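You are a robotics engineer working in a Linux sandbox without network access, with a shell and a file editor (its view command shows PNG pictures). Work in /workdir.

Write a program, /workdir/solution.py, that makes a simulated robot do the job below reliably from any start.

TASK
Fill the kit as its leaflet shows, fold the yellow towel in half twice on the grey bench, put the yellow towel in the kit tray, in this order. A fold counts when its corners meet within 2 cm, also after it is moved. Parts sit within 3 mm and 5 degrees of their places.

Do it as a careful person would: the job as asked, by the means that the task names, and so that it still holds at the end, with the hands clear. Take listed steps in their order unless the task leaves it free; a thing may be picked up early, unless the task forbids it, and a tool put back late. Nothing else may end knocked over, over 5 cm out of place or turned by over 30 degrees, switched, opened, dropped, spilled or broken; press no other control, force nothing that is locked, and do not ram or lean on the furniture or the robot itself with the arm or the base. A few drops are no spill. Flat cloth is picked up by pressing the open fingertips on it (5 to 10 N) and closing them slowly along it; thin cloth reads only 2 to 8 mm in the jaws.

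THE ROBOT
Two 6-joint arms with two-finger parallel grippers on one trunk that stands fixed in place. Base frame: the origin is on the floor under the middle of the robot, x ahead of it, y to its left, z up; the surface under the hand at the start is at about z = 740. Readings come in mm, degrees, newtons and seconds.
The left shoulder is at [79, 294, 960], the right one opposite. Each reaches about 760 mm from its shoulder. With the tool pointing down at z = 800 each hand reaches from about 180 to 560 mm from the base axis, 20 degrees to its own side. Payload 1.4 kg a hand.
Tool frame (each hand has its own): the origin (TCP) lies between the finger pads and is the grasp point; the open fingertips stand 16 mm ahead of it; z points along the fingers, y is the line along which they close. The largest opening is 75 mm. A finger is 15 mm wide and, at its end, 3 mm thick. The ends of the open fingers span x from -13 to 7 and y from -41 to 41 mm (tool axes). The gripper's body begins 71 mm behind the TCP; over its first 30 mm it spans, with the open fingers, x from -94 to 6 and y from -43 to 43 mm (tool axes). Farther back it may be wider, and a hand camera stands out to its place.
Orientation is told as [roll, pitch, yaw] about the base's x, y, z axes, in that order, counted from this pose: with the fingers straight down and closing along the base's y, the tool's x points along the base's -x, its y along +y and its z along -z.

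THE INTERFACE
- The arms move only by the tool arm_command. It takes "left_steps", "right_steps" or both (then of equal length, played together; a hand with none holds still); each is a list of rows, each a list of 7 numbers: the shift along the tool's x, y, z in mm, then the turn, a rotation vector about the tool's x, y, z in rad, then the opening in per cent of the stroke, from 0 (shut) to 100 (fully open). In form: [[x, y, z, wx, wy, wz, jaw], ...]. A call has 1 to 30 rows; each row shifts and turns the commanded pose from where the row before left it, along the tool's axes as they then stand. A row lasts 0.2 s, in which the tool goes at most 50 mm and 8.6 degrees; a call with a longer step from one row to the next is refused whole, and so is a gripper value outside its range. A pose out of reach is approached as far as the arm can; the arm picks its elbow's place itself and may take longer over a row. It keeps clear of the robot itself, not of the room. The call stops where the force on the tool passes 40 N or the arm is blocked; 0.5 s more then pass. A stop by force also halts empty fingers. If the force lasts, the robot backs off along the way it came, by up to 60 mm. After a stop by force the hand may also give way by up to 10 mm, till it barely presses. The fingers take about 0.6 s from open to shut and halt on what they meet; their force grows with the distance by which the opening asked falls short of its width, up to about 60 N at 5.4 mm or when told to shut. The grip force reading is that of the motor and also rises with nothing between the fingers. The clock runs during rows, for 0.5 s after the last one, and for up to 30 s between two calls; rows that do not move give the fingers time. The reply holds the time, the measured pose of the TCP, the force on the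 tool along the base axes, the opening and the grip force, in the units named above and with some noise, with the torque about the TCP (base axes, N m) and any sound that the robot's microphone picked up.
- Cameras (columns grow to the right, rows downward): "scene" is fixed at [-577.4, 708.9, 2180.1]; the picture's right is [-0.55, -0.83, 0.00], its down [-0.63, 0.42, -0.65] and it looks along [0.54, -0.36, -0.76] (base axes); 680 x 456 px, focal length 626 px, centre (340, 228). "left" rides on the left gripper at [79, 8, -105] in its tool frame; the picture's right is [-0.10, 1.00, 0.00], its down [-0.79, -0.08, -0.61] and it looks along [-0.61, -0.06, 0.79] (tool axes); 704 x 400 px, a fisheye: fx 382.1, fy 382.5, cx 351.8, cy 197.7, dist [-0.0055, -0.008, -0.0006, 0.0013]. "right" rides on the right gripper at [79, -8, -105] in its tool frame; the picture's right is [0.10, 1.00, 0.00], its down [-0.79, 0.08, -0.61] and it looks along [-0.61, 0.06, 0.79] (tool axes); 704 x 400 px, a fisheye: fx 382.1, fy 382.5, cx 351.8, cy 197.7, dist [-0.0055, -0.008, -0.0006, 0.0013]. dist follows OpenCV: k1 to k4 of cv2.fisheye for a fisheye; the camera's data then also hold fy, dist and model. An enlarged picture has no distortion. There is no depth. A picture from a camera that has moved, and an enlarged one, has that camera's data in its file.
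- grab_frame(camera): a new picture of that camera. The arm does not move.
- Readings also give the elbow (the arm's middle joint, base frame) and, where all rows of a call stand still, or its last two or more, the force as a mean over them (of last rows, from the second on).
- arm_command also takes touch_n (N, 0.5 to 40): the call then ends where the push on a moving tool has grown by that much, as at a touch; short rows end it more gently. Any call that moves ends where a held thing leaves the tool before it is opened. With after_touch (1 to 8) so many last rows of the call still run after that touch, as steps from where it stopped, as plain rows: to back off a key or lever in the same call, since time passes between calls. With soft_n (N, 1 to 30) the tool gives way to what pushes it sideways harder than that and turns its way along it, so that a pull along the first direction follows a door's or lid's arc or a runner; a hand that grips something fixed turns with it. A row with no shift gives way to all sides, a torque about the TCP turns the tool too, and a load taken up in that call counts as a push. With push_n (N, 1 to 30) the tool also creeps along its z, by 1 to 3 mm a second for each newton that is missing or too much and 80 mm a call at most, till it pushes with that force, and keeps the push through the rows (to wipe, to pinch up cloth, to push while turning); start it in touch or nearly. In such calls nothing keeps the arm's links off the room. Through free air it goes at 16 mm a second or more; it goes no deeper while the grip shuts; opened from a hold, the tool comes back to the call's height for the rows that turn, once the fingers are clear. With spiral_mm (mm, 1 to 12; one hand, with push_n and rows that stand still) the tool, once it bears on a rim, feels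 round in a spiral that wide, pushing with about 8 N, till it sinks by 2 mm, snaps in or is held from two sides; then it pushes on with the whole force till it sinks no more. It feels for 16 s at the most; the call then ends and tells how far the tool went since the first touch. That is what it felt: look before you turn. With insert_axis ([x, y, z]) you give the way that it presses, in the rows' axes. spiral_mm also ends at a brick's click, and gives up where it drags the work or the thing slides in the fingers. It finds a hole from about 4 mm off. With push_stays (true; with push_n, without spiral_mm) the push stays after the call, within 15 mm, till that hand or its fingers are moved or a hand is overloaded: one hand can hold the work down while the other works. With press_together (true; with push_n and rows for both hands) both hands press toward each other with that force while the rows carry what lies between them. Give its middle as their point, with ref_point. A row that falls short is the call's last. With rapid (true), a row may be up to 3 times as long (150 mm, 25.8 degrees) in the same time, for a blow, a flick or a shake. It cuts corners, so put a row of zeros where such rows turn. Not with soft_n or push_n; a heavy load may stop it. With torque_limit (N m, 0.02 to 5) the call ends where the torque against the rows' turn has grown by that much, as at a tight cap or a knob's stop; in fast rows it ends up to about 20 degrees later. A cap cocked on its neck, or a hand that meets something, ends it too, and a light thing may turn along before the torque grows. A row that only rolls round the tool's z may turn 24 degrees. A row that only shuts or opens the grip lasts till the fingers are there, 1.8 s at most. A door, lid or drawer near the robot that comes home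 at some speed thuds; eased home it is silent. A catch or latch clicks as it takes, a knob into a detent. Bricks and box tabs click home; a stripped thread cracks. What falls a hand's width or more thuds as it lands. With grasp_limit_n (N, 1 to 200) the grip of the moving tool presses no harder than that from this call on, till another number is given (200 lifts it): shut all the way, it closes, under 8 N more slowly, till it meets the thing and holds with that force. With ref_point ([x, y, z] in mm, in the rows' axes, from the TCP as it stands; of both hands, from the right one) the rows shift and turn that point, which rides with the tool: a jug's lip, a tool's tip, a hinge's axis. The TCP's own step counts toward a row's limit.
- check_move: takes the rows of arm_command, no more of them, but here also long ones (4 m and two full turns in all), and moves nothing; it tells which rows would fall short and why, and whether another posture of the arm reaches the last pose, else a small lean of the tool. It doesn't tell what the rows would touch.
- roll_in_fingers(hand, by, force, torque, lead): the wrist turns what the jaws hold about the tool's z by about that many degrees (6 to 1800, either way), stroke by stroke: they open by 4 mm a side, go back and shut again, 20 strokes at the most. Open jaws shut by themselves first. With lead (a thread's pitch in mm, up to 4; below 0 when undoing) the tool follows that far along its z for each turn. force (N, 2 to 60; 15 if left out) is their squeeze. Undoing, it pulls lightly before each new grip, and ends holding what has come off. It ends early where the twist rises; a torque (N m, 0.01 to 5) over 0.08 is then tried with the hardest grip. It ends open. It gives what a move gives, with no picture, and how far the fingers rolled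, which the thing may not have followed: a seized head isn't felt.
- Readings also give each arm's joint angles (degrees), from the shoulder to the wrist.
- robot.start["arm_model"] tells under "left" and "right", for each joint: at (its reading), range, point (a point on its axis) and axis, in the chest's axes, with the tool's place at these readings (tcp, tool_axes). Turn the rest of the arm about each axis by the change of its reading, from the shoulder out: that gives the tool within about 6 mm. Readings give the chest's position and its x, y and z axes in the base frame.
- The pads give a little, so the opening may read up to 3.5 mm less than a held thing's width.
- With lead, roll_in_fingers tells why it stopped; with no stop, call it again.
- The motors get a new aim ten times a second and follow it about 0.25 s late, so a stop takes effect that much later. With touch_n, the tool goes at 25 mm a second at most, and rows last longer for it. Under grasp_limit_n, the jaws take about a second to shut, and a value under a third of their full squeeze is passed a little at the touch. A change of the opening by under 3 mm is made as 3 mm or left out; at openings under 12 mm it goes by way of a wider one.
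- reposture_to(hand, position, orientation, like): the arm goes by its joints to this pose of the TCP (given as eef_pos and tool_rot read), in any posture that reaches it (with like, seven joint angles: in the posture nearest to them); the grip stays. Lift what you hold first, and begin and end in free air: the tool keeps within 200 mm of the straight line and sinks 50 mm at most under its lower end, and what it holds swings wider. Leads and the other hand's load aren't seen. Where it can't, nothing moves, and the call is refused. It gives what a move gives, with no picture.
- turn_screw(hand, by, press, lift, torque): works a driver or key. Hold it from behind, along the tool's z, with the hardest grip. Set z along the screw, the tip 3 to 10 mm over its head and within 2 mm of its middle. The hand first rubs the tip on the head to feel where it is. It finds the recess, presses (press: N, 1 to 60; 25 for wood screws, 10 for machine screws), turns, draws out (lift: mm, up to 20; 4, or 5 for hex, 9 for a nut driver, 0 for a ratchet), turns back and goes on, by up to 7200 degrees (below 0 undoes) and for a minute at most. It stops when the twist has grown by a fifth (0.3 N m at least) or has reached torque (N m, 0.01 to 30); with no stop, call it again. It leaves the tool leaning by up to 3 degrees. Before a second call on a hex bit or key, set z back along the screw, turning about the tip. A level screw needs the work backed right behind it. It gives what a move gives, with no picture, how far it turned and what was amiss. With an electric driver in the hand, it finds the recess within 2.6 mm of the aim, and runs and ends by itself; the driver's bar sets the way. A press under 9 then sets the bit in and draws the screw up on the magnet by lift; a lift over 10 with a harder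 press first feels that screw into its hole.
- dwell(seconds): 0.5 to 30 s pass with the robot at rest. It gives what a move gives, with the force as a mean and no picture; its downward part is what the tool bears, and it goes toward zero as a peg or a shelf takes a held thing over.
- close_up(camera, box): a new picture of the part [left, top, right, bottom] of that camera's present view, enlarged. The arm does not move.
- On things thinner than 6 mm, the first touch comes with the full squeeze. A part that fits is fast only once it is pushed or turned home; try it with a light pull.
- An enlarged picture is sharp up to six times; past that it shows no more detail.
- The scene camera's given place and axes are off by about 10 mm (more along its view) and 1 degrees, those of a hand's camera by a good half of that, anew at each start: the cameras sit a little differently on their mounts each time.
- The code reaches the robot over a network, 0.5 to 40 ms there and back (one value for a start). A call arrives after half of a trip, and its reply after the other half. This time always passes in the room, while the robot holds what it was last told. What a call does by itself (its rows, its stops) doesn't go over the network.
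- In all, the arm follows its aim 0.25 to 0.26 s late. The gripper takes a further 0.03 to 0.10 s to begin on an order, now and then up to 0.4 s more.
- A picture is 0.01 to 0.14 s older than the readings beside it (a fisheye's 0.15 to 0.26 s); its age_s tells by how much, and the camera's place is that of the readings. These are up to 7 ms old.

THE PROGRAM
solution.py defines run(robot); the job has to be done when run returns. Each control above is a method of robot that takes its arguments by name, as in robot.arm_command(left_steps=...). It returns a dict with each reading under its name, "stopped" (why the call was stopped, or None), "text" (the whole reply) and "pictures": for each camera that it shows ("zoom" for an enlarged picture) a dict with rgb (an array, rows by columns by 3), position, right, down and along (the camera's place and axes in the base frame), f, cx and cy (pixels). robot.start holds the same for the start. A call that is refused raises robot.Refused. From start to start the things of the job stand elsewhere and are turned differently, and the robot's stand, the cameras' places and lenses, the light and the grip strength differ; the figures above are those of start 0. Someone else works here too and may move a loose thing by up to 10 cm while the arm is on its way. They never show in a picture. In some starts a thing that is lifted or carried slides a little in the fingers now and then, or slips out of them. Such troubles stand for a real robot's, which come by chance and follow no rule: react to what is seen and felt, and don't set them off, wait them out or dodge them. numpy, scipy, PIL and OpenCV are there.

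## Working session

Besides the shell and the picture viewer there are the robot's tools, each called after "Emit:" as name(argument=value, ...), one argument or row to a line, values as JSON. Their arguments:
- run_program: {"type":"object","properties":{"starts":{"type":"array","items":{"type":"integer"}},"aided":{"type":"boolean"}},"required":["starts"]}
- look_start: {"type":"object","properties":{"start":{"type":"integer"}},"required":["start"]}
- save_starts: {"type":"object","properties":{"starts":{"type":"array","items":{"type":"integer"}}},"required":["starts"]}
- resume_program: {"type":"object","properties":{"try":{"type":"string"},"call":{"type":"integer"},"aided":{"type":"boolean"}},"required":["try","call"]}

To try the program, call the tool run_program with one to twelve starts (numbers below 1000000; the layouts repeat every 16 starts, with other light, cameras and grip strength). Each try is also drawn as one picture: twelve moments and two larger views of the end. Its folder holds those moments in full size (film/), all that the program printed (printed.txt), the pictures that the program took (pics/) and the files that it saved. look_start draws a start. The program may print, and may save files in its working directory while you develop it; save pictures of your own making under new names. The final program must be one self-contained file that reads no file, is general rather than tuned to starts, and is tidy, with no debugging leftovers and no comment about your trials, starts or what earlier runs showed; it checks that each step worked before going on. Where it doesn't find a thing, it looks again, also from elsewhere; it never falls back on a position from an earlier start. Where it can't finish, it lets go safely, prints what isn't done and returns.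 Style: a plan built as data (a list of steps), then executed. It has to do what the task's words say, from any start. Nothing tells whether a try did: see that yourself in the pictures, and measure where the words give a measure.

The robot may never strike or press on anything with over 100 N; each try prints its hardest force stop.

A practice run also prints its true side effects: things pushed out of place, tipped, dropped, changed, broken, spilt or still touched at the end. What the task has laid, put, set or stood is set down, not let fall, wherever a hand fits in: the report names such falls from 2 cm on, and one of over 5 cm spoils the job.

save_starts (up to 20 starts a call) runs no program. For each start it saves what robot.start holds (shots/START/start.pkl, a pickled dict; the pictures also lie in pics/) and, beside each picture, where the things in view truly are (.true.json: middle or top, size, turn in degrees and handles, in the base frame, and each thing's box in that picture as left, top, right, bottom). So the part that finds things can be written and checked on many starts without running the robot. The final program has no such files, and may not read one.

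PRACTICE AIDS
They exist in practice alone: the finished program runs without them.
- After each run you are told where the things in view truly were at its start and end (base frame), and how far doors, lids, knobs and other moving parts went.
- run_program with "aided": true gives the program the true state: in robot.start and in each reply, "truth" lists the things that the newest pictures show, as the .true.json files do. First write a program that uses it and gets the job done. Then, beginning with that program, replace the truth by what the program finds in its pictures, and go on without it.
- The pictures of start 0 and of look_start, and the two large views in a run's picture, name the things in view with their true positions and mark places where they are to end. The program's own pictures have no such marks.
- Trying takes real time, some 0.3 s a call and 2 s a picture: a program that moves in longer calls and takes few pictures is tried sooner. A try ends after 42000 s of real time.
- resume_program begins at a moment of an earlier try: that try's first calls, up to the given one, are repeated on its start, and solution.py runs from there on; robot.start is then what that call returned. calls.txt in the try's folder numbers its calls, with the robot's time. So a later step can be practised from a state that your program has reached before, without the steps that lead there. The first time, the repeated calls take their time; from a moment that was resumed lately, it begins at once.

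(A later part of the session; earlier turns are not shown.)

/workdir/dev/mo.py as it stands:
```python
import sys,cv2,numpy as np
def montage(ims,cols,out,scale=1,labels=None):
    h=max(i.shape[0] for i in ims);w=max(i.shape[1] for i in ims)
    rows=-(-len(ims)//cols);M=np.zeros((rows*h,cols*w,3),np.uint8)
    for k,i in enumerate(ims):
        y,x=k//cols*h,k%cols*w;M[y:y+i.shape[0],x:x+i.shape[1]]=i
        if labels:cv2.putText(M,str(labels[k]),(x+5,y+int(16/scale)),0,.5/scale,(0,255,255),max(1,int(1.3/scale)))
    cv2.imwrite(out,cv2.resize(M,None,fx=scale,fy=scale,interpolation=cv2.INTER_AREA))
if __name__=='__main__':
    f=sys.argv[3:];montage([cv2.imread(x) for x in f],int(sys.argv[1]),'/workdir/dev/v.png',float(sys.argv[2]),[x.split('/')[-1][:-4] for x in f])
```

```bash
cd /workdir && cat src/a_base.py
```

```text
"""Fill the printing kit, fold the yellow towel twice and lay it in the kit tray.

Lengths are in mm. Places are given in the bench frame: its origin lies on the bench under the
middle of the tray as first found, x points to the tray's empty bay, y to the left and z up.
"""
import copy
import itertools
import re
from collections import Counter
from dataclasses import dataclass
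from typing import Callable

import cv2
import numpy as np
from scipy import ndimage
from scipy.optimize import least_squares, linear_sum_assignment
from scipy.spatial.transform import Rotation

HANDS = ("left", "right")
BENCH_HEIGHT = 740.0
STROKE = 75.0
FINGERTIP = 16.0
LONGEST_ROW = (49.0, 8.4)
UP = np.array([0.0, 0.0, 1.0])
FINGERS_DOWN = np.diag([-1.0, 1.0, -1.0])


class Failure(Exception):
    """A step that could not be done."""


# ---------------------------------------------------------------- geometry

def turn(vector):
    return Rotation.from_rotvec(vector).as_matrix()


def turn_vector(matrix):
    return Rotation.from_matrix(matrix).as_rotvec()


def yawed(degrees):
    return turn(np.radians(degrees) * UP)


def pose(position, axes=np.eye(3)):
    result = np.zeros(np.broadcast_shapes(np.shape(position)[:-1], axes.shape[:-2]) + (4, 4))
    result[..., :3, :3], result[..., :3, 3], result[..., 3, 3] = axes, position, 1
    return result


def twist(values):
    """The pose made of a shift and a rotation vector in degrees."""
    return pose(values[:3], turn(np.radians(values[3:])))


def inverse(frame):
    return np.linalg.inv(frame)


def apply(frame, points):
    return np.asarray(points, float) @ frame[:3, :3].T + frame[:3, 3]


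def apply_each(frames, points):
    return points @ np.swapaxes(frames[..., :3, :3], -1, -2) + frames[..., None, :3, 3]


def shifted(frame, shift):
    return pose(shift) @ frame


def at_height(frame, z):
    return shifted(frame, (z - frame[2, 3]) * UP)


def blend(first, second, share):
    axes = first[:3, :3] @ turn(share * turn_vector(first[:3, :3].T @ second[:3, :3]))
    return pose(first[:3, 3] + share * (second[:3, 3] - first[:3, 3]), axes)


def gap(first, second):
    """Distance and angle (degrees) between two poses."""
    step = inverse(first) @ second
    return length(step[:3, 3]), np.degrees(length(turn_vector(step[:3, :3])))


def length(vector):
    return np.linalg.norm(vector, axis=-1)


def unit(vector):
    return vector / (length(vector)[..., None] + 1e-12)


def outside(*excesses):
    """Distance from a box, given how far a point lies beyond each pair of its faces."""
    excess = np.stack(np.broadcast_arrays(*excesses), -1)
    return length(np.maximum(excess, 0)) + np.minimum(excess.max(-1), 0)


def left_of(vector):
    return np.stack([-vector[..., 1], vector[..., 0]], -1)


def heading(vector):
    return np.degrees(np.arctan2(vector[..., 1], vector[..., 0]))


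def toward(degrees):
    return np.stack([np.cos(np.radians(degrees)), np.sin(np.radians(degrees))], -1)


def wrapped(degrees, period=360):
    return (degrees + period / 2) % period - period / 2


def raised(xy, z=0.0):
    xy = np.asarray(xy, float)[..., :2]
    return np.concatenate([xy, np.full(xy.shape[:-1] + (1,), z)], -1)


def levelled(frame):
    """The frame as it would stand upright on the bench."""
    return pose(raised(frame[:3, 3]), yawed(heading(frame[:3, 0])))


def grid(low, high, step):
    xs, ys = (np.arange(a, b + step / 2, step) for a, b in zip(low, high))
    return np.stack(np.meshgrid(xs, ys, indexing="ij"), -1)


def hand_axes(yaw, lean=0.0, roll=0.0):
    """Fingers down, closing across `yaw`; they lean toward `yaw` and roll toward its left."""
    angles = np.stack(np.broadcast_arrays(yaw, roll, np.negative(lean)), -1)
    return Rotation.from_euler("ZXY", angles, degrees=True).as_matrix() @ FINGERS_DOWN


# ---------------------------------------------------------------- cameras

def sample(image, pixels):
    pixels = np.asarray(pixels, np.float32)
    rows = pixels.reshape(-1, 1, 2) if pixels.ndim == 2 else pixels
    values = cv2.remap(image, rows[..., 0], rows[..., 1], cv2.INTER_LINEAR)
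    return values[:, 0] if pixels.ndim == 2 else values


def gripper_hulls(opening, back=58):
    """Corner points of both fingers and of their rail, in the tool frame."""
    inner = opening / 2
    finger = np.array([[7, inner, 16], [7, inner + 3, 16], [-13, inner, 16], [-13, inner + 3, 16],
                       [7, inner, -52], [7, inner + 28, -52], [-back, inner, -52], [-back, inner + 28, -52]])
    half = max(inner + 28, 45)
    rail = np.array(list(itertools.product((7, -94), np.linspace(-half, half, 5), (-56, -100))))
    return [finger, finger * [1, -1, 1], rail]


class View:
    """A picture with its lens and its camera's pose."""

    def __init__(self, picture, frame=None):
        axes = np.array([picture["right"], picture["down"], picture["along"]]).T
        self.read_frame = pose(picture["position"], turn(turn_vector(axes)))
        self.frame = self.read_frame if frame is None else frame
        self.rgb = np.asarray(picture["rgb"], np.uint8)
        self.size = np.array(self.rgb.shape[1::-1])
        self.focal = np.array([picture["f"], picture.get("fy", picture["f"])])
        self.centre = np.array([picture["cx"], picture["cy"]]) - 0.5
        self.fisheye = np.r_[picture["dist"][::-1], 1] if picture.get("model") == "fisheye" else None
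        self.clear = np.ones(self.rgb.shape[:2], np.float32)

    @property
    def eye(self):
        return self.frame[:3, 3]

    def pixels(self, local):
        """Pixels of points given in the camera's own axes."""
        if self.fisheye is None:
            return local[..., :2] / np.maximum(local[..., 2:], 1.0) * self.focal + self.centre
        angle = np.arctan2(length(local[..., :2]), local[..., 2])[..., None]
        return unit(local[..., :2]) * angle * np.polyval(self.fisheye, angle ** 2) * self.focal + self.centre

    def project(self, points):
        return self.pixels(apply(inverse(self.frame), points))

    def rays(self, pixels):
        flat = (np.asarray(pixels, float) - self.centre) / self.focal
        radius = length(flat)[..., None]
        angle = np.arctan(radius)
        for _ in range(0 if self.fisheye is None else 6):
            angle = radius / np.polyval(self.fisheye, angle ** 2)
        return np.concatenate([unit(flat) * np.sin(angle), np.cos(angle)], -1) @ self.frame[:3, :3].T

    def onto(self, pixels, z):
        rays = self.rays(pixels)
        return self.eye + rays * (z - self.eye[2]) / np.minimum(rays[..., 2:], -1e-3)

    def hide(self, points, margin):
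        """Mark the outline of these points as hidden."""
        hull = cv2.convexHull(np.clip(self.project(points), -9000, 9000).astype(np.int32))
        cv2.fillConvexPoly(self.clear, hull, 0)
        cv2.polylines(self.clear, [hull], True, 0, max(1, int(2 * margin)))

    def colours(self, points):
        """The colour seen at each point, and whether the point is in plain view."""
        pixels = self.project(points)
        return sample(self.rgb, pixels), sample(self.clear, pixels) > 0.99


# ---------------------------------------------------------------- arms

class Arm:
    """Kinematics of one arm, with the errors of its readings as learnt from its camera.

    Angles are those of the six moving joints in radians, counted from a straight, level arm.
    """

    JOINTS = [0, 1, 3, 4, 5, 6]
    # Expected size of the errors: stand (mm, degrees), joints 2 to 6, camera mount, sag.
    ERROR_SIZE = np.array([60, 60, 4, 0.5, 0.5, 10, 0.5, 0.7, 3, 3, 3, 6, 6, 6, 0.5, 0.5, 0.5,
                           0.4, 0.4, 0.4, 0.3])
    USUAL_SAG = np.array([0.4, -0.2, 0.9, 0.4])
    STIFFNESS = np.array([80, 80, 80, 10, 10, 10]) * 1000.0
    FRICTION = np.radians([0.15, 0.4, 0.35, 0.28, 0.1, 0.2])
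    # Balls (tool frame x, y, z, radius) that the robot keeps off its own body.
    GUARD = np.array([[x, side * y, z, radius] for side in (-1, 1) for x, y, z, radius in (
        (-9, 3, 4, 32), (-80, 27, -65, 27), (-5, 35, -58, 21), (-94, 18, -97, 8),
        (91, 9, -127, 12), (-45, 0, -168, 35))])
    # Radii of the same balls, of the wrist's two motors and of the arm behind them, that the two arms keep apart.
    BALL_RADII = np.array([15, 9, 9, 12, 17, 43] * 2 + [42, 53] + [40] * 4 + [55] * 3)

    def __init__(self, hand, start):
        model = start["arm_model"][hand]
        chest = np.array(start["chest position"])
        points = np.array(model["point"])[self.JOINTS] + chest
        tool = pose(model["tcp"] + chest, turn(turn_vector(np.array(model["tool_axes"]).T)))
        wrist = points[5] + tool[:3, 2] * ((points[4] - points[5]) @ tool[:3, 2])
        self.hand = hand
        self.pivot = raised(points[0], points[1][2])
        self.links = length(np.diff([self.pivot, *points[1:4], wrist], axis=0))
        self.wrist = apply(inverse(tool), wrist)
        mirrored = -np.sign(model["axis"][0][2])
        travel = np.radians(np.array(model["range"]).T - model["at"])[:, self.JOINTS]
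        self.limits = self.inverse_kinematics(tool) + np.sort(travel * [mirrored, 1, 1, 1, mirrored, mirrored], 0)
        self.lens = View(start["pictures"][hand])
        self.jaw = STROKE
        self.note(start)
        self.forget_command()
        self.read_mount = inverse(self.read_tool) @ self.lens.read_frame
        self.rough_stand = pose(-BENCH_HEIGHT * UP)
        self.set_errors(np.zeros(len(self.ERROR_SIZE)))
        self.calibrated = False

    def note(self, reply):
        if self.hand + "_eef_pos" in reply:
            axes = Rotation.from_euler("xyz", reply[self.hand + "_tool_rot"], degrees=True).as_matrix()
            self.read_tool = pose(reply[self.hand + "_eef_pos"], axes @ FINGERS_DOWN)
            self.width, self.squeeze = reply[self.hand + "_width"], reply[self.hand + "_grip_force"]

    def forget_command(self):
        self.command, self.lead = self.read_tool, np.zeros(6)

    def rows_through(self, tools, openings):
        """Command rows through these poses, one each; every joint is led by as much as friction holds it back."""
        commands, last = [self.command], self.inverse_kinematics(self.command) - self.lead
        for angles in self.allowed(self.angles_for(np.array(tools))):
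            self.lead, last = np.clip(self.lead + 4 * (angles - last), -self.FRICTION, self.FRICTION), angles
            command = self.forward_kinematics(angles + self.lead)
            commands.append(blend(commands[-1], command, 1 / max(1, *np.divide(gap(commands[-1], command), LONGEST_ROW))))
        self.command = commands[-1]
        steps = inverse(commands[:-1]) @ commands[1:]
        jaws = np.broadcast_to(openings, len(tools)) * 100 / STROKE
        rows = np.c_[steps[:, :3, 3], turn_vector(steps[:, :3, :3]), np.clip(jaws, 0, 100)]
        return np.where(abs(rows) < 1e-8, 0, rows)

    def set_errors(self, errors):
        self.errors = errors
        self.stand = self.rough_stand @ pose(self.pivot) @ twist(errors[:6]) @ pose(-self.pivot)
        self.offsets = np.radians(np.r_[0, errors[6:11]])
        self.mount = self.read_mount @ twist(errors[11:17])
        self.sag = np.radians(self.USUAL_SAG + errors[17:])

    def inverse_kinematics(self, tool):
        wrist = tool[..., :3, :3] @ self.wrist + tool[..., :3, 3] - self.pivot
        azimuth = np.arctan2(wrist[..., 1], wrist[..., 0])
        axes = turn(-azimuth[..., None] * UP) @ tool[..., :3, :3] @ FINGERS_DOWN
        pitch = np.arctan2(axes[..., 0, 2], axes[..., 2, 2]) + np.pi / 2
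        offset, upper, fore, hand = self.links
        out = length(wrist[..., :2]) - offset - hand * np.cos(pitch)
        down = -wrist[..., 2] - hand * np.sin(pitch)
        elbow = np.arccos(np.clip((out ** 2 + down ** 2 - upper ** 2 - fore ** 2) / (2 * upper * fore), -1, 1))
        shoulder = np.arctan2(down, out) - np.arctan2(fore * np.sin(elbow), upper + fore * np.cos(elbow))
        return np.stack([-azimuth, shoulder, elbow, pitch - shoulder - elbow,
                         -np.arcsin(np.clip(axes[..., 1, 2], -1, 1)),
                         np.arctan2(axes[..., 1, 0], axes[..., 1, 1])], -1)

    def forward_kinematics(self, angles):
        slopes = np.cumsum(angles[..., 1:4], -1)
        out, down = self.links[0] + np.cos(slopes) @ self.links[1:], np.sin(slopes) @ self.links[1:]
        wrist = np.stack([out * np.cos(angles[..., 0]), -out * np.sin(angles[..., 0]), -down], -1)
        hand = Rotation.from_euler("YXZ", np.concatenate([slopes[..., 2:] - np.pi / 2, angles[..., 4:]], -1))
        axes = turn(-angles[..., :1] * UP) @ hand.as_matrix() @ FINGERS_DOWN
        return pose(self.pivot + wrist - axes @ self.wrist, axes)

    def deviation(self, angles):
        """True joint angles less the read ones."""
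        levers = np.cos(np.cumsum(angles[..., 1:4], -1))
        side, pitch = angles[..., 4], angles[..., 1:4].sum(-1)
        loads = np.stack([levers @ [1, 0.7, 0.3] - 1, levers[..., 1:] @ [1, 0.4] - 1,
                          levers[..., 2] * (0.4 + 0.6 * np.cos(side)), -np.sin(side) * np.sin(pitch)], -1)
        result = np.zeros_like(angles) + self.offsets
        result[..., 1:5] += self.sag * loads
        return result

    def true_pose(self, read_tool):
        angles = self.inverse_kinematics(read_tool)
        return self.stand @ self.forward_kinematics(angles + self.deviation(angles))

    def angles_for(self, tool):
        """The joint readings at which the tool truly has this pose."""
        angles = self.inverse_kinematics(inverse(self.stand) @ tool)
        return angles - self.deviation(angles - self.deviation(angles))

    def allowed(self, angles):
        """The nearest angles that keep off the joints' ends and off a stretched elbow."""
        return np.clip(angles, self.limits[0] + np.radians([1, 1, 22, 1, 1, 1]), self.limits[1] - np.radians(1))

    def slack(self, tool):
        """Degrees left to the nearest joint limit or to a stretched elbow; negative out of reach."""
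        angles = self.angles_for(np.asarray(tool))
        room = np.minimum(angles - self.limits[0], self.limits[1] - angles).min(-1)
        return np.degrees(np.minimum(room, angles[..., 2] - np.radians(16)))

    def body_room(self, tool):
        """Distance of the hand from the robot's own platform, shoulders and mast."""
        x, y, z = np.moveaxis(apply_each(inverse(self.stand) @ tool, self.GUARD[:, :3]), -1, 0)
        platform = outside(x - 158, abs(y) - 432, abs(z - 828) - 33)
        shoulders = outside(np.hypot(x - 60, abs(y) - 300) - 55, abs(z - 920) - 60)
        return (np.min([platform, shoulders, np.hypot(x, y) - 60], 0) - self.GUARD[:, 3]).min(-1)

    def balls(self, tools):
        """The middles of the balls that cover the hand and the arm, for each tool pose."""
        angles = self.angles_for(tools)
        slopes = np.cumsum(angles[:, 1:4], -1)
        slopes = np.c_[slopes, slopes[:, 2] - np.pi / 2]
        stations = np.subtract.outer([4, 2.15, 1.8, 1.6, 1.4, 1.2, 1, 0.75, 0.5], np.arange(4))
        links = (np.r_[self.links[1:], 64] * np.clip(stations, 0, 1)).T
        out, down = self.links[0] + np.cos(slopes) @ links, np.sin(slopes) @ links
        forearm = np.stack([out * np.cos(angles[:, :1]), -out * np.sin(angles[:, :1]), -down], -1)
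        return np.concatenate([apply_each(tools, self.GUARD[:, :3]), apply(self.stand, self.pivot + forearm)], 1)

    def preloaded(self, tool, force):
        """The pose to aim at so that the fingertips, held at `tool`, exert this force."""
        angles = self.angles_for(tool)
        tips = self.true_pose(self.forward_kinematics(angles + 1e-4 * np.eye(7, 6))) @ [0, 0, FINGERTIP, 1]
        torques = (tips[:6, :3] - tips[6, :3]) @ force / 1e-4
        return self.true_pose(self.forward_kinematics(angles + torques / self.STIFFNESS))

    @property
    def tool(self):
        return self.true_pose(self.read_tool)

    @property
    def aim(self):
        """Where the tool was last sent."""
        return self.true_pose(self.forward_kinematics(self.inverse_kinematics(self.command) - self.lead))

    @property
    def shoulder(self):
        return apply(self.stand, self.pivot)

    def bearing(self, point):
        return heading(np.asarray(point)[..., :2] - self.shoulder[:2])

    def outline(self, opening):
        """Points on the outside of the hand and its camera, in the tool frame."""
        camera = self.mount[:3, 3] + np.array(list(itertools.product((-18, 22), (-20, 20), (-24, 8))))
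        wrist = self.wrist + np.array(list(itertools.product((-55, 55), (-55, 55), (0,))))
        return np.vstack(gripper_hulls(opening) + [camera, wrist])

    def joint_path(self, tools):
        """Poses a row apart that lead through these poses with the joints turning evenly."""
        corners = self.allowed(self.angles_for(np.array(tools)))
        angles = np.vstack([np.linspace(*ends, 200) for ends in zip(corners, corners[1:])])
        fine = self.true_pose(self.forward_kinematics(angles))
        steps = inverse(fine[:-1]) @ fine[1:]
        effort = np.cumsum(np.maximum(length(steps[:, :3, 3]) / 38, length(turn_vector(steps[:, :3, :3])) / 0.11))
        return fine[1:][np.searchsorted(effort, np.linspace(0, effort[-1], int(effort[-1]) + 2)[1:])]

    def calibrate(self, sightings):
        """Fit the errors to pairs of read and true camera poses; returns each pair's misfit."""
        read, true = (np.array(frames) for frames in zip(*sightings))
        if len(sightings) == 1:
            self.rough_stand = levelled(true[0]) @ inverse(levelled(read[0])) @ pose(-BENCH_HEIGHT * UP)
        ahead = pose([0, 0, 220])

        def misfits(errors):
            self.set_errors(errors)
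            off = inverse(true @ ahead) @ self.true_pose(read @ inverse(self.read_mount)) @ self.mount @ ahead
            return np.c_[off[:, :3, 3] / 0.5, np.degrees(turn_vector(off[:, :3, :3])) / 0.15]

        def residuals(errors):
            return np.r_[misfits(errors).ravel(), errors / self.ERROR_SIZE]

        best = least_squares(residuals, self.errors, x_scale=self.ERROR_SIZE, method="lm", ftol=1e-4)
        return np.sqrt(np.mean(misfits(best.x) ** 2, 1))


def arms_apart(first, second):
    """The room between two arms, each given with its tool poses, for every pair of poses."""
    ones, others = (arm.balls(tools) for arm, tools in (first, second))
    distances = length(ones[:, None, :, None] - others[:, None])
    return (distances - np.add.outer(Arm.BALL_RADII, Arm.BALL_RADII)).min((2, 3))


class Rig:
    """Moves the arms and takes pictures, all in the bench frame."""

    def __init__(self, robot):
        self.robot = robot
        self.left, self.right = self.arms = [Arm(hand, robot.start) for hand in HANDS]

    def other(self, arm):
        return self.right if arm is self.left else self.left

    def call(self, control, **arguments):
        reply = getattr(self.robot, control)(**arguments)
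        for arm in self.arms:
            arm.note(reply)
        return reply

    def play(self, rows, **options):
        """Send rows for one or both arms; returns why they were stopped, if they were."""
        steps = {arm.hand + "_steps": values.tolist() for arm, values in rows.items()}
        reply = self.call("arm_command", **steps, **options)
        for arm, values in rows.items():
            arm.jaw = values[-1, 6] * STROKE / 100
            if reply["stopped"] or f"{arm.hand} hand out of reach" in reply["text"]:
                arm.forget_command()
        return reply["stopped"]

    def follow(self, paths, openings=None, **options):
        """Take each arm through its poses, a row each; cloth that brushes off the fingers does not end the move."""
        done, count = 0, max(map(len, paths.values()))
        jaws = {arm: np.broadcast_to(arm.jaw if openings is None else openings, count) for arm in paths}
        while done < count:
            part = slice(done, done + 30)
            stopped = self.play({arm: arm.rows_through(paths[arm][part], jaws[arm][part]) for arm in paths}, **options)
            loss = re.search(r"row (\d+).*left the tool", stopped or "")
            if stopped and not loss:
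                return
            done += max(int(loss[1]) - 1, 1) if loss else 30

    def move(self, paths, step=39.0, rest=0, **options):
        """Take each arm in straight lines through its poses, the arms keeping time."""
        corners = {arm: [arm.aim, *path] for arm, path in paths.items()}
        fine = {arm: [] for arm in paths}
        for k in range(max(map(len, paths.values()))):
            spans = np.array([gap(*path[k:k + 2]) for path in corners.values()])
            count = max(1, int(np.ceil((spans / [step, 6.5]).max())))
            for arm, path in corners.items():
                fine[arm] += [blend(*path[k:k + 2], (i + 1) / count) for i in range(count)]
        self.follow({arm: path + path[-1:] * rest for arm, path in fine.items()}, **options)

    def settle(self, goals, tolerance=1.5, tries=3):
        """Make up for what friction leaves undone."""
        for _ in range(tries):
            misses = {arm: (goal - arm.tool)[:3, 3] for arm, goal in goals.items()}
            SETTLE.append(round(float(max(map(length, misses.values()))), 1))
            if max(map(length, misses.values())) <= tolerance:
                return
            self.move({arm: [shifted(arm.aim, 0.7 * miss)] for arm, miss in misses.items()}, step=3, rest=1)

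    def set_jaws(self, openings, **options):
        self.play({arm: np.array([[0] * 6 + [100 * openings[arm] / STROKE]] * 2) for arm in openings}, **options)

    def bear_down(self, arms, newtons):
        """Press on what the hands touch with this force."""
        self.move({arm: [arm.preloaded(arm.tool, -newtons * UP)] for arm in arms}, step=6, rest=1)

    def look(self, arm, at=None):
        """A picture from the hand's camera, enlarged round the points `at` if given."""
        if at is None:
            picture = self.call("grab_frame", camera=arm.hand)["pictures"][arm.hand]
        else:
            pixels = arm.lens.pixels(apply(inverse(arm.tool @ arm.mount), at))
            low = np.clip(pixels.min(0), 0, arm.lens.size - 40)
            high = np.clip(pixels.max(0), low + 40, arm.lens.size)
            box = [int(value) for value in (*low, *high)]
            picture = self.call("close_up", camera=arm.hand, box=box)["pictures"]["zoom"]
        view = View(picture)
        view.frame = arm.tool @ arm.mount @ inverse(arm.read_tool @ arm.read_mount) @ view.read_frame
        for hull in gripper_hulls(arm.width):
            view.hide(apply(arm.tool, hull), view.focal[0] * (0.02 if arm.calibrated else 0.06))
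        return view
```

```bash
cd /workdir && cat src/c_cell.py && cat go.sh mk.sh fl.sh lg.sh && cat dev/dbg.py
```

```text
# ---------------------------------------------------------------- the workplace

BENCH = np.array([[-200.0, -440.0], [420.0, 800.0]])
LEAFLET_LEAN, LEAFLET_HEIGHT = 30.0, 275.0


class Workplace(Rig):
    """The robot together with what it knows of the bench."""

    def __init__(self, robot):
        super().__init__(robot)
        self.tray = np.eye(4)
        self.leaflet = None
        self.orders = []
        self.parts = {}
        self.filled = set()
        self.towel = None
        self.towel_size = None
        self.towel_area = raised(grid([-170, 170], [150, 550], 30)).reshape(-1, 3)
        self.random = np.random.default_rng(0)

    @property
    def taken(self):
        return [order.place for order in self.filled]

    @property
    def facing(self):
        return heading(self.right.stand[:3, 0])

    def expect_towel(self, frame, low, high):
        self.towel_area = apply(frame, raised(grid(low, high, 30))).reshape(-1, 3)

    def leaflet_room(self, points):
        """Distance of points from the leaflet; till it is found, from all the space behind the tray."""
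        if self.leaflet is None:
            return TRAY_HALF[0] + 0.25 * points[..., 2] - points[..., 0]
        foot, half_width = self.leaflet
        x, y, z = np.moveaxis(apply(inverse(foot), points), -1, 0)
        lean = np.radians(LEAFLET_LEAN)
        return outside(z * np.sin(lean) - x * np.cos(lean), abs(y) - half_width, z - LEAFLET_HEIGHT)

    def tray_room(self, points):
        x, y, z = np.moveaxis(apply(inverse(self.tray), points), -1, 0)
        beyond = outside(abs(x) - TRAY_HALF[0], abs(y) - TRAY_HALF[1])
        walls = np.minimum(abs(beyond + TRAY_WALL / 2), abs(x - FOAM_END - TRAY_WALL / 2)) - TRAY_WALL / 2
        return np.min([outside(beyond, z - TRAY_FLOOR), outside(beyond, x - FOAM_END, z - FOAM_TOP),
                       outside(np.maximum(beyond, walls), z - TRAY_RIM)], 0)

    def drawn_in(self, arm, bearing, z=200.0):
        return pose(raised(arm.shoulder[:2] + 300 * toward(bearing), z), hand_axes(bearing))

    def route(self, arm, goal, floor):
        """A way to the pose through free air above `floor`, with the hand drawn in if need be."""
        first, last = (at_height(tool, max(tool[2, 3], floor)) for tool in (arm.tool, goal))
        bearings = [arm.bearing(tool[:3, 3]) for tool in (first, last)]
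        near, far = (self.drawn_in(arm, bearing, floor + 20) for bearing in bearings)
        high = [self.drawn_in(arm, bearing) for bearing in bearings]
        routes, other = [], self.other(arm)
        for detour in ([], [near], [far], high[:1], high[1:], high):
            path = arm.joint_path([first, *detour, last])
            path[:, 2, 3] = np.maximum(path[:, 2, 3], floor)
            room = np.min([self.leaflet_room(apply_each(path, arm.outline(arm.width))).min(1) - 45,
                           arm.body_room(path) - 5, arms_apart((arm, path), (other, other.tool[None]))[:, 0] - 25], 0)
            routes.append((np.maximum(-room, 0).max() + 4 * len(routes), [first, *path, goal]))
        return min(routes, key=lambda route: route[0])[1]

    def swing(self, arm, goal, floor=110.0):
        """Go to a pose through free air; returns whether the hand got there."""
        for extra in (0, 0, 50):
            self.move({arm: self.route(arm, goal, floor + extra)}, rest=2)
            if gap(arm.tool, goal)[0] < 14:
                return True
            log('RESYNC', gap(arm.tool, goal))
            arm.forget_command()
        return False

    def reach(self, arm, goal, floor=110.0):
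        if not self.swing(arm, goal, floor):
            raise Failure(f"the {arm.hand} hand did not get where it was sent")

    def outward(self, arm, tool, distance):
        """The pose shifted to the arm's own side."""
        return shifted(tool, distance * unit(arm.shoulder - self.other(arm).shoulder))

    def parking(self, arm):
        return self.drawn_in(arm, self.facing + (65 if arm is self.left else -65), 220)

    def is_parked(self, arm):
        return gap(arm.tool, self.parking(arm))[0] < 40

    def park(self, arm):
        """Fold the arm away to its own side."""
        if not self.is_parked(arm):
            self.reach(arm, self.parking(arm))

    def lookouts(self, arm, count=30000):
        """A random choice of tool poses in free air from which the camera can look round."""
        bearing = np.radians(self.random.uniform(-110, 110, count))
        reach, z = self.random.uniform(170, 620, count), self.random.uniform(110, 400, count)
        places = np.c_[arm.pivot[:2] + reach[:, None] * toward(np.degrees(bearing)), BENCH_HEIGHT + z]
        wrists = self.random.uniform([-65, -45, -110], [20, 45, 110], (count, 3))
        axes = turn(bearing[:, None] * UP) @ Rotation.from_euler("YXZ", wrists, degrees=True).as_matrix()
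        tools = arm.stand @ pose(places, axes @ FINGERS_DOWN)
        tools = tools[arm.slack(tools) > 5]
        points = apply_each(tools, arm.outline(arm.width))
        free = (points[..., 2] > 90) & (self.leaflet_room(points) > 45)
        return tools[free.all(1) & (arm.body_room(tools) > 35)]

    @staticmethod
    def in_sight(arm, tools, points, border=12):
        """For each tool pose, which of the points its camera would have in plain view."""
        lens = arm.lens
        lens.frame, lens.clear = arm.mount, np.ones_like(lens.clear)
        for hull in gripper_hulls(arm.width):
            lens.hide(hull, border + 8)
        pixels = lens.pixels(apply_each(inverse(tools @ arm.mount), points))
        inside = ((pixels > border) & (pixels < lens.size - border)).all(-1)
        columns, rows = np.moveaxis(np.clip(pixels, 0, lens.size - 1).astype(int), -1, 0)
        return inside & (lens.clear[rows, columns] > 0)

    def face(self, arm, points, border=20, within=400, normal=UP, steepness=0.7):
        """Take the camera to where it sees most of the points well; returns which it sees."""
        tools = self.lookouts(arm)
        sight = (tools @ arm.mount)[:, None, :3, 3] - points
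        squareness = unit(sight) @ normal
        seen = self.in_sight(arm, tools, points, border) & (length(sight) < within) & (squareness > steepness)
        effort = length(arm.angles_for(tools) - arm.angles_for(arm.tool))
        best = np.argmax((seen * (1 + squareness)).mean(1) - 0.02 * effort)
        if seen[best].any():
            self.swing(arm, tools[best])
        return seen[best]

    def survey(self, arm, points, most, **wishes):
        """Pictures that between them show the points."""
        for _ in range(most):
            seen = self.face(arm, points, **wishes)
            if seen.any():
                yield self.look(arm)
            if seen.all() or not seen.any():
                return
            points = points[~seen]


def find_tray(work):
    """Look round for the tray, and found the bench frame on it."""
    work.set_jaws({arm: 0 for arm in work.arms})
    work.park(work.left)
    arm = work.right
    for reach, bearing in itertools.product((260, 350), (30, -10, 55, -45)):
        place = raised(arm.shoulder[:2] + reach * toward(bearing), 230)
        work.move({arm: arm.joint_path([arm.tool, pose(place, hand_axes(bearing - 25))])}, rest=2)
        view = work.look(arm)
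        tray = search_tray(view)
        if tray is not None:
            arm.calibrate([(view.read_frame, inverse(tray) @ view.frame)])
            work.left.rough_stand = arm.rough_stand
            work.left.set_errors(work.left.errors)
            return
    raise Failure("the kit tray is nowhere to be seen")


def foam_marks(work):
    return apply(work.tray, raised(grid([-160, -108], [-52, 108], 27), FOAM_TOP)).reshape(-1, 3)


def calibrate_arm(work, hand, wanted=10):
    """Learn the arm's errors by looking at the tray from many postures."""
    arm, other = work.arms if hand == "left" else work.arms[::-1]
    work.park(other)
    marks = foam_marks(work)
    sightings, visited = [], [arm.angles_for(arm.tool)]
    for _ in range(3 * wanted):
        tools = work.lookouts(arm)
        sight = (tools @ arm.mount)[:, :3, 3] - marks.mean(0)
        tools = tools[(length(sight) < 400) & (unit(sight)[:, 2] > 0.7)]
        tools = tools[np.argsort(-work.in_sight(arm, tools, marks, 20).mean(1), kind="stable")[:60]]
        angles = arm.angles_for(tools)
        novelty = length((angles[:, None] - visited) * [2, 1, 1, 1, 1.5, 0.7]).min(1)
        visited.append(angles[np.argmax(novelty)])
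        work.swing(arm, tools[np.argmax(novelty)])
        view = work.look(arm)
        tray = track_tray(view, work.tray, (14, 9, 6, 4, 3, 2, 2)) if sightings else None
        tray = search_tray(view) if tray is None else tray
        if tray is None:
            log('cal lost')
            continue
        sightings.append((view.read_frame, work.tray @ inverse(tray) @ view.frame))
        misfit = arm.calibrate(sightings)
        if misfit.max() > 4:
            log('cal pop', hand, len(sightings), misfit.round(1))
            sightings.pop(int(np.argmax(misfit)))
            arm.calibrate(sightings)
        if len(sightings) == wanted:
            log('cal', hand, misfit.round(1))
            arm.calibrated = True
            return
    raise Failure(f"the {hand} arm could not be calibrated on the tray")


def refind_tray(work, arm):
    """Look where the tray stands now."""
    for shift in ([0, 0, 0], [0, -90, 0], [0, 90, 0], [90, 0, 0]):
        work.face(arm, foam_marks(work) + shift, border=50, within=450)
        view = work.look(arm)
        tray = track_tray(view, work.tray, (12, 8, 5, 3, 2, 2), work.taken)
        tray = search_tray(view, work.taken) if tray is None else tray
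        if tray is not None:
            log('refind', tray[:3, 3], heading(tray[:3, 0]))
            work.tray = levelled(tray)
            return
    raise Failure("the kit tray was lost from sight")
#!/bin/bash
cd /workdir; printf '@guarded\ndef run(robot):steps(robot,%s)\n' "$1" > dev/m4.py; ./mk.sh dev/m4.py
#!/bin/bash
cd /workdir; cat src/[a-y]_*.py dev/dbg.py "$@" > solution.py; python3 -m py_compile solution.py; cat src/[a-y]_*.py > dev/sol.py; cat >> dev/sol.py <<'F'

import pickle
np.set_printoptions(precision=1,suppress=True,linewidth=200)
VIEWS=[{}]
def log(*a):print(*a)
def views(run):
    L=pickle.load(open(f'/workdir/runs/{run}/views.pkl','rb'))
    for l in L:
        v=View.__new__(View);v.__dict__.update(l['view']);
        if v.rgb.ndim<3:v.rgb=cv2.imdecode(v.rgb,-1);v.clear=cv2.imdecode(v.clear,-1)
        v.clear=v.clear.astype(np.float32);l['view']=v
    return L
def TT(truth):
    t=truth['kit tray'];return inverse(pose([*t['centre'][:2],740],yawed(t['yaw']+90)))
def _mk(c,d):o=c.__new__(c);o.__dict__.update(d);return o
def _work(d):
    w=_mk(Workplace,d);w.left,w.right=w.arms=[_mk(Arm,{**a,'lens':_mk(View,a['lens'])}) for a in d['arms']];w.orders=[_mk(Part,o) for o in d['orders']]
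    w.parts={w.orders[i]:_mk(Part,p) for i,p in d['parts'].items()};w.filled={w.orders[i] for i in d['filled']};w.towel=d['towel'] and _mk(Shape,d['towel']);return w
def cp(run,n):return _work(pickle.load(open(f'/workdir/runs/{run}/cp{n}.pkl','rb'))['w'])
def say(*a):pass
F
#!/bin/bash
# fold logs of runs matching $1, from step $2 up to step $3
cd /workdir; for r in $(ls runs | grep -E "$1"); do echo "== $r"; awk -v a=${2:-11} -v b=${3:-19} '/CP next/{k=$4;next} (k>=a&&k<=b)||k==""' runs/$r/out.txt | grep -v -E " hold |seated|plan seats| take |refind|'jar'| down 1 |left the tool${4:+|$4}" | sed 's/\.\([] ,]\)/\1/g; s/ ,/,/g; s/, /,/g; s/lying end/LE/' | cut -c1-${5:-150}; done
#!/bin/bash
cd /workdir; for r in $(ls runs | tail -${1:-1}); do [ ${1:-1} -gt 1 ] && echo "== $r"; grep -v -E " hold |seated|plan seats| take |refind|'jar'| down 1 |CP next [1-9] ${2:+|$2}" runs/$r/out.txt | sed 's/\.\([] ,]\)/\1/g; s/ ,/,/g' | cut -c1-${3:-190}; done

import pickle, time
np.set_printoptions(precision=1,suppress=True,linewidth=200)
_T0=time.time()
def log(*a):
    import re
    t=' '.join(map(str,a));t=re.sub(r'np\.\w+|array|, dtype=\w+|[()]','',t);t=re.sub(r'(\.\d\d)\d+',r'\1',t);t=re.sub(r' +',' ',t).replace('[ ','[').replace(' ]',']')
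    with open('out.txt','a') as f:print(f'{getattr(Rig,"n",0)}:',t,file=f)
_call=Rig.call;Rig.n=0;SETTLE=[];Rig.truth={};VIEWS=[]
def _dcall(self,control,**k):
    r=_call(self,control,**k);Rig.n+=1;self.last=r
    for t in r.get('truth') or []:
        if 'centre' in t:Rig.truth[t['name']]=t
    if r.get('stopped') and 'touch' not in str(r['stopped']):log('STOP',r['stopped'])
    if 'out of reach' in r.get('text',''):log('REACH',[l[:11]+l[56:190] for l in r['text'].split('\n') if 'out of reach' in l],*([[np.degrees(a.angles_for(a.aim)).round() for a in self.arms],arms_apart(*[(a,a.aim[None]) for a in self.arms])] if 'other arm' in r['text'] else []))
    return r
Rig.call=_dcall
_look=Rig.look
def _dlook(self,arm,at=None):
    v=_look(self,arm,at);d=dict(v.__dict__);d['clear']=(v.clear>0);VIEWS.append(dict(view=d,n=Rig.n,hand=arm.hand,tool=arm.tool,width=arm.width,truth=dict(Rig.truth),T0=getattr(Rig,'T0',None),tag=getattr(self,'tag','')));return v
Rig.look=_dlook
def save_state(w,f='state.pkl'):
    pickle.dump(dict(arms=[(a.rough_stand,a.errors) for a in w.arms],truth=Rig.truth,extra={k:v for k,v in w.__dict__.items() if k in('tray','leaflet','bench')}),open(f,'wb'))
def save_views():
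    for v in VIEWS:
        d=v['view'];d['rgb']=cv2.imencode('.jpg',d['rgb'],[cv2.IMWRITE_JPEG_QUALITY,97,cv2.IMWRITE_JPEG_SAMPLING_FACTOR,cv2.IMWRITE_JPEG_SAMPLING_FACTOR_444])[1];d['clear']=cv2.imencode('.png',np.uint8(d['clear']))[1]
    pickle.dump(VIEWS,open('views.pkl','wb'))
def load_state(w,S):
    for a,(r,e) in zip(w.arms,S['arms']):a.rough_stand=r;a.set_errors(e);a.calibrated=True
    w.__dict__.update(S['extra']);Rig.truth.update(S['truth'])
def TT():
    t=Rig.truth['kit tray'];return inverse(pose([*t['centre'][:2],740],yawed(t['yaw']+90)))
import traceback
def guarded(f):
    def run(robot):
        try:f(robot)
        except Failure as e:log('FAILURE',e)
        except Exception:open('out.txt','a').write(traceback.format_exc()[-900:])
        finally:save_views();log('real time',round(time.time()-_T0))
    return run

import os,hashlib
def startup(robot):
    w=Workplace(robot);key=hashlib.md5(robot.start['pictures']['scene']['rgb'][::40,::40].tobytes()[:0]+repr((robot.start['pictures']['scene']['position'],robot.start['left_eef_pos'])).encode()).hexdigest()[:8];f=f'/workdir/dev/cal/{key}.pkl'
    if os.path.exists(f):
        load_state(w,pickle.load(open(f,'rb')));w.set_jaws({a:0 for a in w.arms});w.park(w.left)
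    else:
        find_tray(w)
        for h in HANDS:calibrate_arm(w,h)
        save_state(w,f)
    return w
def C():return apply(Rig.T0,Rig.truth['yellow towel']['own_corners']).round().astype(int) if 'yellow towel' in Rig.truth else np.zeros(0)
def CC():
    c=C()
    if not len(c):return ''
    if np.ptp(c[:,:2],axis=0).max()<60:
        c=c[np.argsort(c[:,2],kind='stable')];return f'{c[0].tolist()} {(c[1:]-c[0]).tolist()} SPREAD {length(c[:,None]-c).max():.0f}'.replace(', ',',')
    return str(c.tolist()).replace(', ',',')
SNAP={}
def snap(w,a,r=50):
    w.tag='end';w.look(a,apply(a.tool,np.array(list(itertools.product((-r*.8,r*.8),(-r,r),(16,))))+[15,0,0]))
def peek(w,p=None,r=200):
    S=View(pickle.load(open(SCENE,'rb'))['pictures']['scene'])
    p=np.mean([apply(a.tool,[0,0,16]) for a in w.arms if not w.is_parked(a)],0) if p is None else p
    c=S.project(apply(inverse(w.right.stand),p));h=r*626/1800
    pic=w.call('close_up',camera='scene',box=[int(c[0]-1.4*h),int(c[1]-h),int(c[0]+1.4*h),int(c[1]+h)])['pictures']['zoom']
    v=View(pic);d=dict(v.__dict__);d['clear']=v.clear>0;VIEWS.append(dict(view=d,n=Rig.n,hand='scene',truth=dict(Rig.truth),T0=Rig.T0,tag='snap'))
SCENE='/workdir/shots/0/start.pkl'
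def full(w,*arms):
    for a in arms:w.tag='snap';w.look(a)
def say(w,t,extra=None):
    log(t,*[f'{a.width}/{a.squeeze}N z{apply(a.tool,[0,0,16])[2]:.0f}' for a in w.arms],CC() if extra is None else [e.round() for e in extra.values()])
    if extra is None and Rig.k in SNAP:snap(w,getattr(w,SNAP[Rig.k]))
def show(w):
    s=w.towel;f,size,stray=s.rectangle()
    log('shape',round(s.share,2),f[:2,3].round(),round(heading(f[:3,0])),size.round(),round(stray),[round(c.bluntness) for c in s.quadrangle()] if stray<30 else '',CC())
def mark(w):checkpoint(w,Rig.k,'mark')
def _key(r):return '/workdir/dev/cp/%.1f_%.0f_%.0f.pkl'%(r['clock'],*[np.round(sum(r[h+'_eef_pos'])/5) for h in HANDS])
def checkpoint(w,k,name):
    r=w.call('dwell',seconds=.5);rb=w.robot;w.robot=None
    import io,sys
    S=dict(w=_plain(w),n=Rig.n,k=k,truth=Rig.truth,T0=getattr(Rig,'T0',None),pos=r['left_eef_pos']+r['right_eef_pos']);pickle.dump(S,open(_key(r),'wb'));pickle.dump(S,open(f'cp{Rig.n}.pkl','wb'));w.robot=rb;log('CP next',k,name,'t',r['clock'],round(time.time()-_T0))
def _plain(w):
    d=dict(w.__dict__);d.pop('last',0);d.pop('left');d.pop('right');d['arms']=[{**a.__dict__,'lens':{**a.lens.__dict__,'rgb':None,'clear':np.uint8(a.lens.clear)}} for a in w.arms]
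    d['orders']=[o.__dict__ for o in w.orders];d['parts']={w.orders.index(o):p.__dict__ for o,p in w.parts.items()};d['filled']=[w.orders.index(o) for o in w.filled];d['towel']=w.towel and w.towel.__dict__;return d
def _mk(c,d):o=c.__new__(c);o.__dict__.update(d);return o
def _work(d):
    w=_mk(Workplace,d);w.left,w.right=w.arms=[_mk(Arm,{**a,'lens':_mk(View,a['lens'])}) for a in d['arms']];w.orders=[_mk(Part,o) for o in d['orders']]
    w.parts={w.orders[i]:_mk(Part,p) for i,p in d['parts'].items()};w.filled={w.orders[i] for i in d['filled']};w.towel=d['towel'] and _mk(Shape,d['towel']);return w
def restore(robot):
    import glob
    r=robot.start
    if r['clock']==0:
        Rig.truth.update({t['name']:t for t in r.get('truth') or [] if 'centre' in t})
        w=startup(robot)
        if Rig.truth:Rig.T0=TT()
        return w,0
    L=[pickle.load(open(f,'rb')) for f in glob.glob('/workdir/dev/cp/*.pkl') if abs(float(f.split('/')[-1].split('_')[0])-r['clock'])<.35]
    S=min(L,key=lambda S:length(np.subtract(S['pos'],r['left_eef_pos']+r['right_eef_pos'])));w=_work(S['w']);w.robot=robot;Rig.n=S['n'];Rig.truth.update(S['truth']);Rig.T0=S['T0'];return w,S['k']
def steps(robot,first=None,last=99,fails=99,snaps={}):
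    SNAP.update(snaps)
    w,k=restore(robot);k=max(k,3) if first is None else first;L=JOB+TIDYING;F=Counter()
    w.__dict__.setdefault('towel_area',raised(grid([-170,170],[150,550],30)).reshape(-1,3));w.__dict__.setdefault('towel_size',np.array([320,335]))
    while k<min(len(L),last):
        s=L[k];Rig.k=k
        try:s.action(w,*s.arguments);k+=1
        except (Failure,robot.Refused) as e:
            log('FAIL',s.task,e);let_go(w);F[s]+=1;k-=s.back
            if F[s]==s.tries or sum(F.values())>=fails:last=0
        checkpoint(w,k,s.action.__name__)
    return w

def rel(f):return str(apply(inverse(f),apply(Rig.T0,Rig.truth['yellow towel']['own_corners'])).round().astype(int).tolist()).replace(', ',',') if 'yellow towel' in Rig.truth else ''
def tips(w,f):return [apply(inverse(f)@a.tool,16*UP).round() for a in w.arms]
def closeups(w):
    f,size,_=w.towel.rectangle();w.tag='close';a=min(w.arms,key=w.is_parked)
    w.look(a,apply(f,raised((size/2+25)*[[1,1],[1,-1],[-1,1],[-1,-1]])));VIEWS[-1].update(outline=w.towel.points,k=Rig.k)
    if Rig.k in(14,17):
        q=w.towel.quadrangle()[2];p=raised(q.apex+18*toward(q.inward)+45*np.array([[1,1],[1,-1],[-1,1],[-1,-1]]),5)
        w.face(a,p,within=330,normal=unit(np.r_[-toward(q.inward-30),.9]),steepness=.5);w.tag='slant';w.look(a,p);VIEWS[-1].update(outline=w.towel.points,k=Rig.k)
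```

```bash
cd /workdir && ls dev | head -100; cat dev/ed.py; cat dev/vs.py dev/vc.py dev/vt.py; ls runs | tail -20; df -h . | tail -1; grep -n "def balanced" -A14 src/*.py; grep -n "def chroma" -A8 src/*.py
```

```text
cal
cal.pkl
chk.pkl
chk2.pkl
cp
dbg.py
det.pkl
e1.py
e2.py
e3.py
e4.py
e5.py
e6.py
e7.py
e8.py
e9.py
ed.py
ex.py
f1.py
f2.py
fake.py
fe.py
fe2.py
fe3.py
fe4.py
h1.py
h2.py
k1.py
k2.py
k3.py
k4.py
lib0.py
m1.py
m10.py
m11.py
m2.py
m3.py
m4.py
m5.py
m6.py
m7.py
m8.py
m9.py
m_left_0.png
m_left_12.png
m_left_4.png
m_left_8.png
m_right_0.png
m_right_12.png
m_right_4.png
m_right_8.png
m_scene_0.png
m_scene_12.png
m_scene_4.png
m_scene_8.png
mask_0_left.png
mask_0_right.png
mask_14_left.png
mask_14_right.png
mask_5_left.png
mask_5_right.png
mask_9_left.png
mask_9_right.png
mo.py
mont.py
n1.py
n2.py
n3.py
o.txt
p1.py
pair.pkl
par.txt
pf.py
pf2.py
pf3.py
pf4.py
pv.py
r1.py
s1.py
sol.py
state12.pkl
t1.py
t10.py
t11.py
t12.py
t13.py
t14.py
t15.py
t16.py
t17.py
t2.py
t3.py
t4.py
t5.py
t6.py
t7.py
t8.py
t9.py
v.png
v1.png
class F:
    def __init__(s,n):
        import glob;s.p=glob.glob(f'/workdir/src/{n}_*.py')[0] if len(n)==1 else '/workdir/'+n;s.t=open(s.p).read()
    def sub(s,a,b,new):
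        i=s.t.index(a);j=s.t.index(b,i+1) if b else len(s.t);s.t=s.t[:i]+new+s.t[j:];return s.w()
    def rep(s,a,b):
        assert a in s.t,a;s.t=s.t.replace(a,b);return s.w()
    def w(s):open(s.p,'w').write(s.t);return s
from sol import *
from mo import montage
import sys,os,re
R=sorted(os.listdir('../runs'));a=sys.argv[1];ims=[];lab=[]
for r in (R[-int(a):] if a.isdigit() else [x for x in R if re.search(a,x)]):
  G=[]
  for v in views(r):
    if v['tag']!='towel':continue
    G.append(v)
    if 'shape' not in v:continue
    P=v['shape'];c=(P.max(0)+P.min(0))/2;h=max(np.ptp(P,axis=0).max()/2+25,110);k=2*h/400
    cells=raised(c+h-k*np.stack(np.mgrid[:400,:400],-1));im=np.zeros((400,400,3),np.uint8)
    for g in G[::-1]:
      col,seen=g['view'].colours(cells);im[seen]=col[seen][:,::-1]
    px=lambda p:tuple(((c+h-p[:2])/k)[::-1].round().astype(int).tolist())
    for p in P[::2]:cv2.circle(im,px(p),0,(255,0,0),-1)
    if 'yellow towel' in v['truth']:
      T=v['T0']
      for i,p in enumerate(apply(T,v['truth']['yellow towel']['own_corners'])):cv2.circle(im,px(p),4,(255,0,255),1);cv2.putText(im,str(i),px(p),0,.5,(0,0,0),1)
    ims.append(im);lab.append(f"{r[:3]} {v['n']} x{len(G)} {c.round()}");G=[]
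s=eval('slice(%s)'%sys.argv[4]) if len(sys.argv)>4 else slice(None)
montage(ims[s],min(len(ims[s]),int(sys.argv[2])),'v.png',float(sys.argv[3]),lab[s])
import sys,os
exec(open('/workdir/dev/sol.py').read())
runs=sorted(os.listdir('/workdir/runs'))
R=runs[-int(sys.argv[1]):] if sys.argv[1].isdigit() and len(sys.argv[1])<3 else [r for r in runs if re.search(sys.argv[1],r)]
ks=[int(k) for k in sys.argv[2].split(',')];N=int(sys.argv[3]);cols=int(sys.argv[4]) if len(sys.argv)>4 else 3
out=[]
for r in R:
    for l in views(r):
        if l['tag']!='close' or l.get('k') not in ks:continue
        P=l['outline'];c=(P.min(0)+P.max(0))/2;h=np.ptp(P,axis=0).max()/2+12;z=9 if l['k']>15 else 4
        cells=raised(np.stack(np.meshgrid(c[0]+np.linspace(h,-h,N),c[1]+np.linspace(h,-h,N),indexing='ij'),-1),z)
        im=sample(l['view'].rgb,l['view'].project(cells))[...,::-1].copy();t=''
        if 'yellow towel' in l['truth']:
            Q=apply(l['T0'],l['truth']['yellow towel']['own_corners']);t=' %.0f'%length(Q[:,None]-Q).max()
            for p in Q:cv2.circle(im,tuple(((c+h-p[:2])/(2*h)*N)[::-1].round().astype(int).tolist()),2,(255,0,255),-1)
        cv2.putText(im,f"{r[:3]} {l['n']}{t}",(3,14),0,.5,(255,0,0));out.append(im)
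while len(out)%min(cols,len(out)):out.append(out[0]*0)
cv2.imwrite('v.png',np.vstack([np.hstack(out[i:i+cols]) for i in range(0,len(out),cols)]))
import sys,os
exec(open('/workdir/dev/sol.py').read())
from mo import montage
runs=sorted(os.listdir('/workdir/runs'))
R=runs[-int(sys.argv[1]):] if sys.argv[1].isdigit() and len(sys.argv[1])<3 else [r for r in runs if re.search(sys.argv[1],r)]
ims=[];lab=[]
for r in R:
    for l in views(r):
        if l['tag'] in sys.argv[2].split(','):
            im=l['view'].rgb[...,::-1];k=min(704/im.shape[1],400/im.shape[0]);im=cv2.resize(im,None,fx=k,fy=k,interpolation=cv2.INTER_AREA)[:400,:704];o=np.zeros((400,704,3),np.uint8);o[:im.shape[0],:im.shape[1]]=im;ims.append(o);lab.append(f"{r[:3]}s{r[9:]} {l['n']}")
s=eval('slice(%s)'%sys.argv[5]) if len(sys.argv)>5 else slice(None)
montage(ims[s],min(len(ims[s]),int(sys.argv[3])),'v.png',float(sys.argv[4]),lab[s])
109_start0
110_start0
111_start0
112_start0
113_start0
114_start0
115_start0
116_start0
117_start0
118_start7
119_start0
119_start1
119_start12
119_start13
119_start14
119_start3
120_start0
121_start7
122_start12
123_start0
/dev/vda        252G  4.5G   77G   6% /
src/d_parts.py:53:def balanced(work, view):
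src/d_parts.py-54-    """The picture in units of the bench's own grey."""
src/d_parts.py-55-    points = grid(*BENCH, 8)
src/d_parts.py-56-    colours, seen = view.colours(raised(points))
src/d_parts.py-57-    seen &= (abs(points[..., 1] - work.tray[1, 3]) > TRAY_HALF[1] + 20) & (points[..., 0] < 220)
src/d_parts.py-58-    seen &= colours[..., 2] > 0.4 * colours[..., 0]
src/d_parts.py-59-    colours = colours[seen] if seen.sum() > 50 else view.rgb.reshape(-1, 3)
src/d_parts.py-60-    blueness = (colours[:, 2] + 1.0) / (colours[:, 0] + 1.0)
src/d_parts.py-61-    greyest = colours[(blueness >= np.percentile(blueness, 40)) & (blueness <= np.percentile(blueness, 80))]
src/d_parts.py-62-    return (cv2.GaussianBlur(view.rgb, (0, 0), 0.6) / np.median(greyest, 0)).astype(np.float32)
src/d_parts.py-63-
src/d_parts.py-64-
src/d_parts.py-65-def top_outline(kind, count=40):
src/d_parts.py-66-    shape, normals = section(kind, count)
src/d_parts.py-67-    return np.c_[raised(HALF_WIDTH[kind] * shape, PART_HEIGHT), raised(normals)]
src/d_parts.py:48:def chroma(colours):
src/d_parts.py-49-    """Where colours lie on the colour wheel: hue as the direction, saturation as the length."""
src/d_parts.py-50-    return colours @ toward(np.array([0, 120, 240])) / (colours.max(-1, keepdims=True) + 0.08)
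src/d_parts.py-51-
src/d_parts.py-52-
src/d_parts.py-53-def balanced(work, view):
src/d_parts.py-54-    """The picture in units of the bench's own grey."""
src/d_parts.py-55-    points = grid(*BENCH, 8)
src/d_parts.py-56-    colours, seen = view.colours(raised(points))
```

```bash
cd /workdir && cat runs/123_start0/out.txt | cut -c1-200; cd dev && python3 vt.py 123 snap,close,slant 3 0.6
```

```text
355:  clamp 6.0 [5.3, 0.1, 5.0, 0.0]
356:  clamp 4.4 [4.4, 0.1, 4.6, 0.1]
357:  clamp 3.0 [3.7, 0.2, 3.6, 0.1]
358:  clamp 2.0 [2.5, 3.7, 2.5, 3.9]
358: shut 2.5/3.7N z1 2.5/3.9N z1 [[107,235,5],[-162,232,10],[-161,-101,1],[109,-96,6]]
358: 325.99 [[160., -122., 1.], [158., 121., 1.]] [[25,-164,5],[294,-160,10],[292,173,1],[22,167,6]]
360: hung 2.5/3.8N z147 2.5/4.5N z145 [[173,216,10],[135,214,9],[131,-111,4],[146,-108,7]]
362: laid 2.5/3.7N z8 2.5/4.1N z10 [[64,213,8],[63,214,1],[59,-121,1],[61,-116,7]]
365: CP next 13 mid1 t 804.3 111
368: shape 0.5 [-13. 47.] 0 [158. 336.] 4 [3, 4, 3, 4] [[64,213,7],[63,214,1],[59,-121,1],[61,-116,8]]
377:  clamp 6.0 [6.5, 3.7]
377: shut 16.6/0.0N z202 6.5/3.7N z2 [[39,205,7],[38,206,1],[28,-113,1],[29,-109,8]]
377: [[-252., 526., 202.], [-77., 2., 2.]] [[51,158,7],[50,159,1],[43,-160,1],[44,-156,8]]
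387:  clamp 6.0 [6.0, 1.3]
388:  clamp 4.4 [5.2, 7.0]
388: shut 16.6/0.1N z202 5.2/7.0N z2 [[40,190,7],[39,191,1],[33,-94,1],[33,-92,7]]
388: [[-253., 526., 202.], [-3., 2., 2.]] [[52,143,7],[51,144,1],[48,-141,1],[48,-139,7]]
391: hung 16.6/0.0N z202 5.2/7.7N z152 [37,108,5] [[0,2,1],[-4,-13,6],[15,21,11]] SPREAD 39
393: laid 16.6/0.1N z202 5.2/6.4N z10 [43,35,1] [[3,-11,0],[2,1,2],[8,-5,12]] SPREAD 15
399: shape 0.25 [-28. -52.] 1 [156. 172.] 3 [3, 4, 4, 4] [43,35,1] [[3,-11,0],[2,1,2],[8,-5,12]] SPREAD 15
402: real time 294
```

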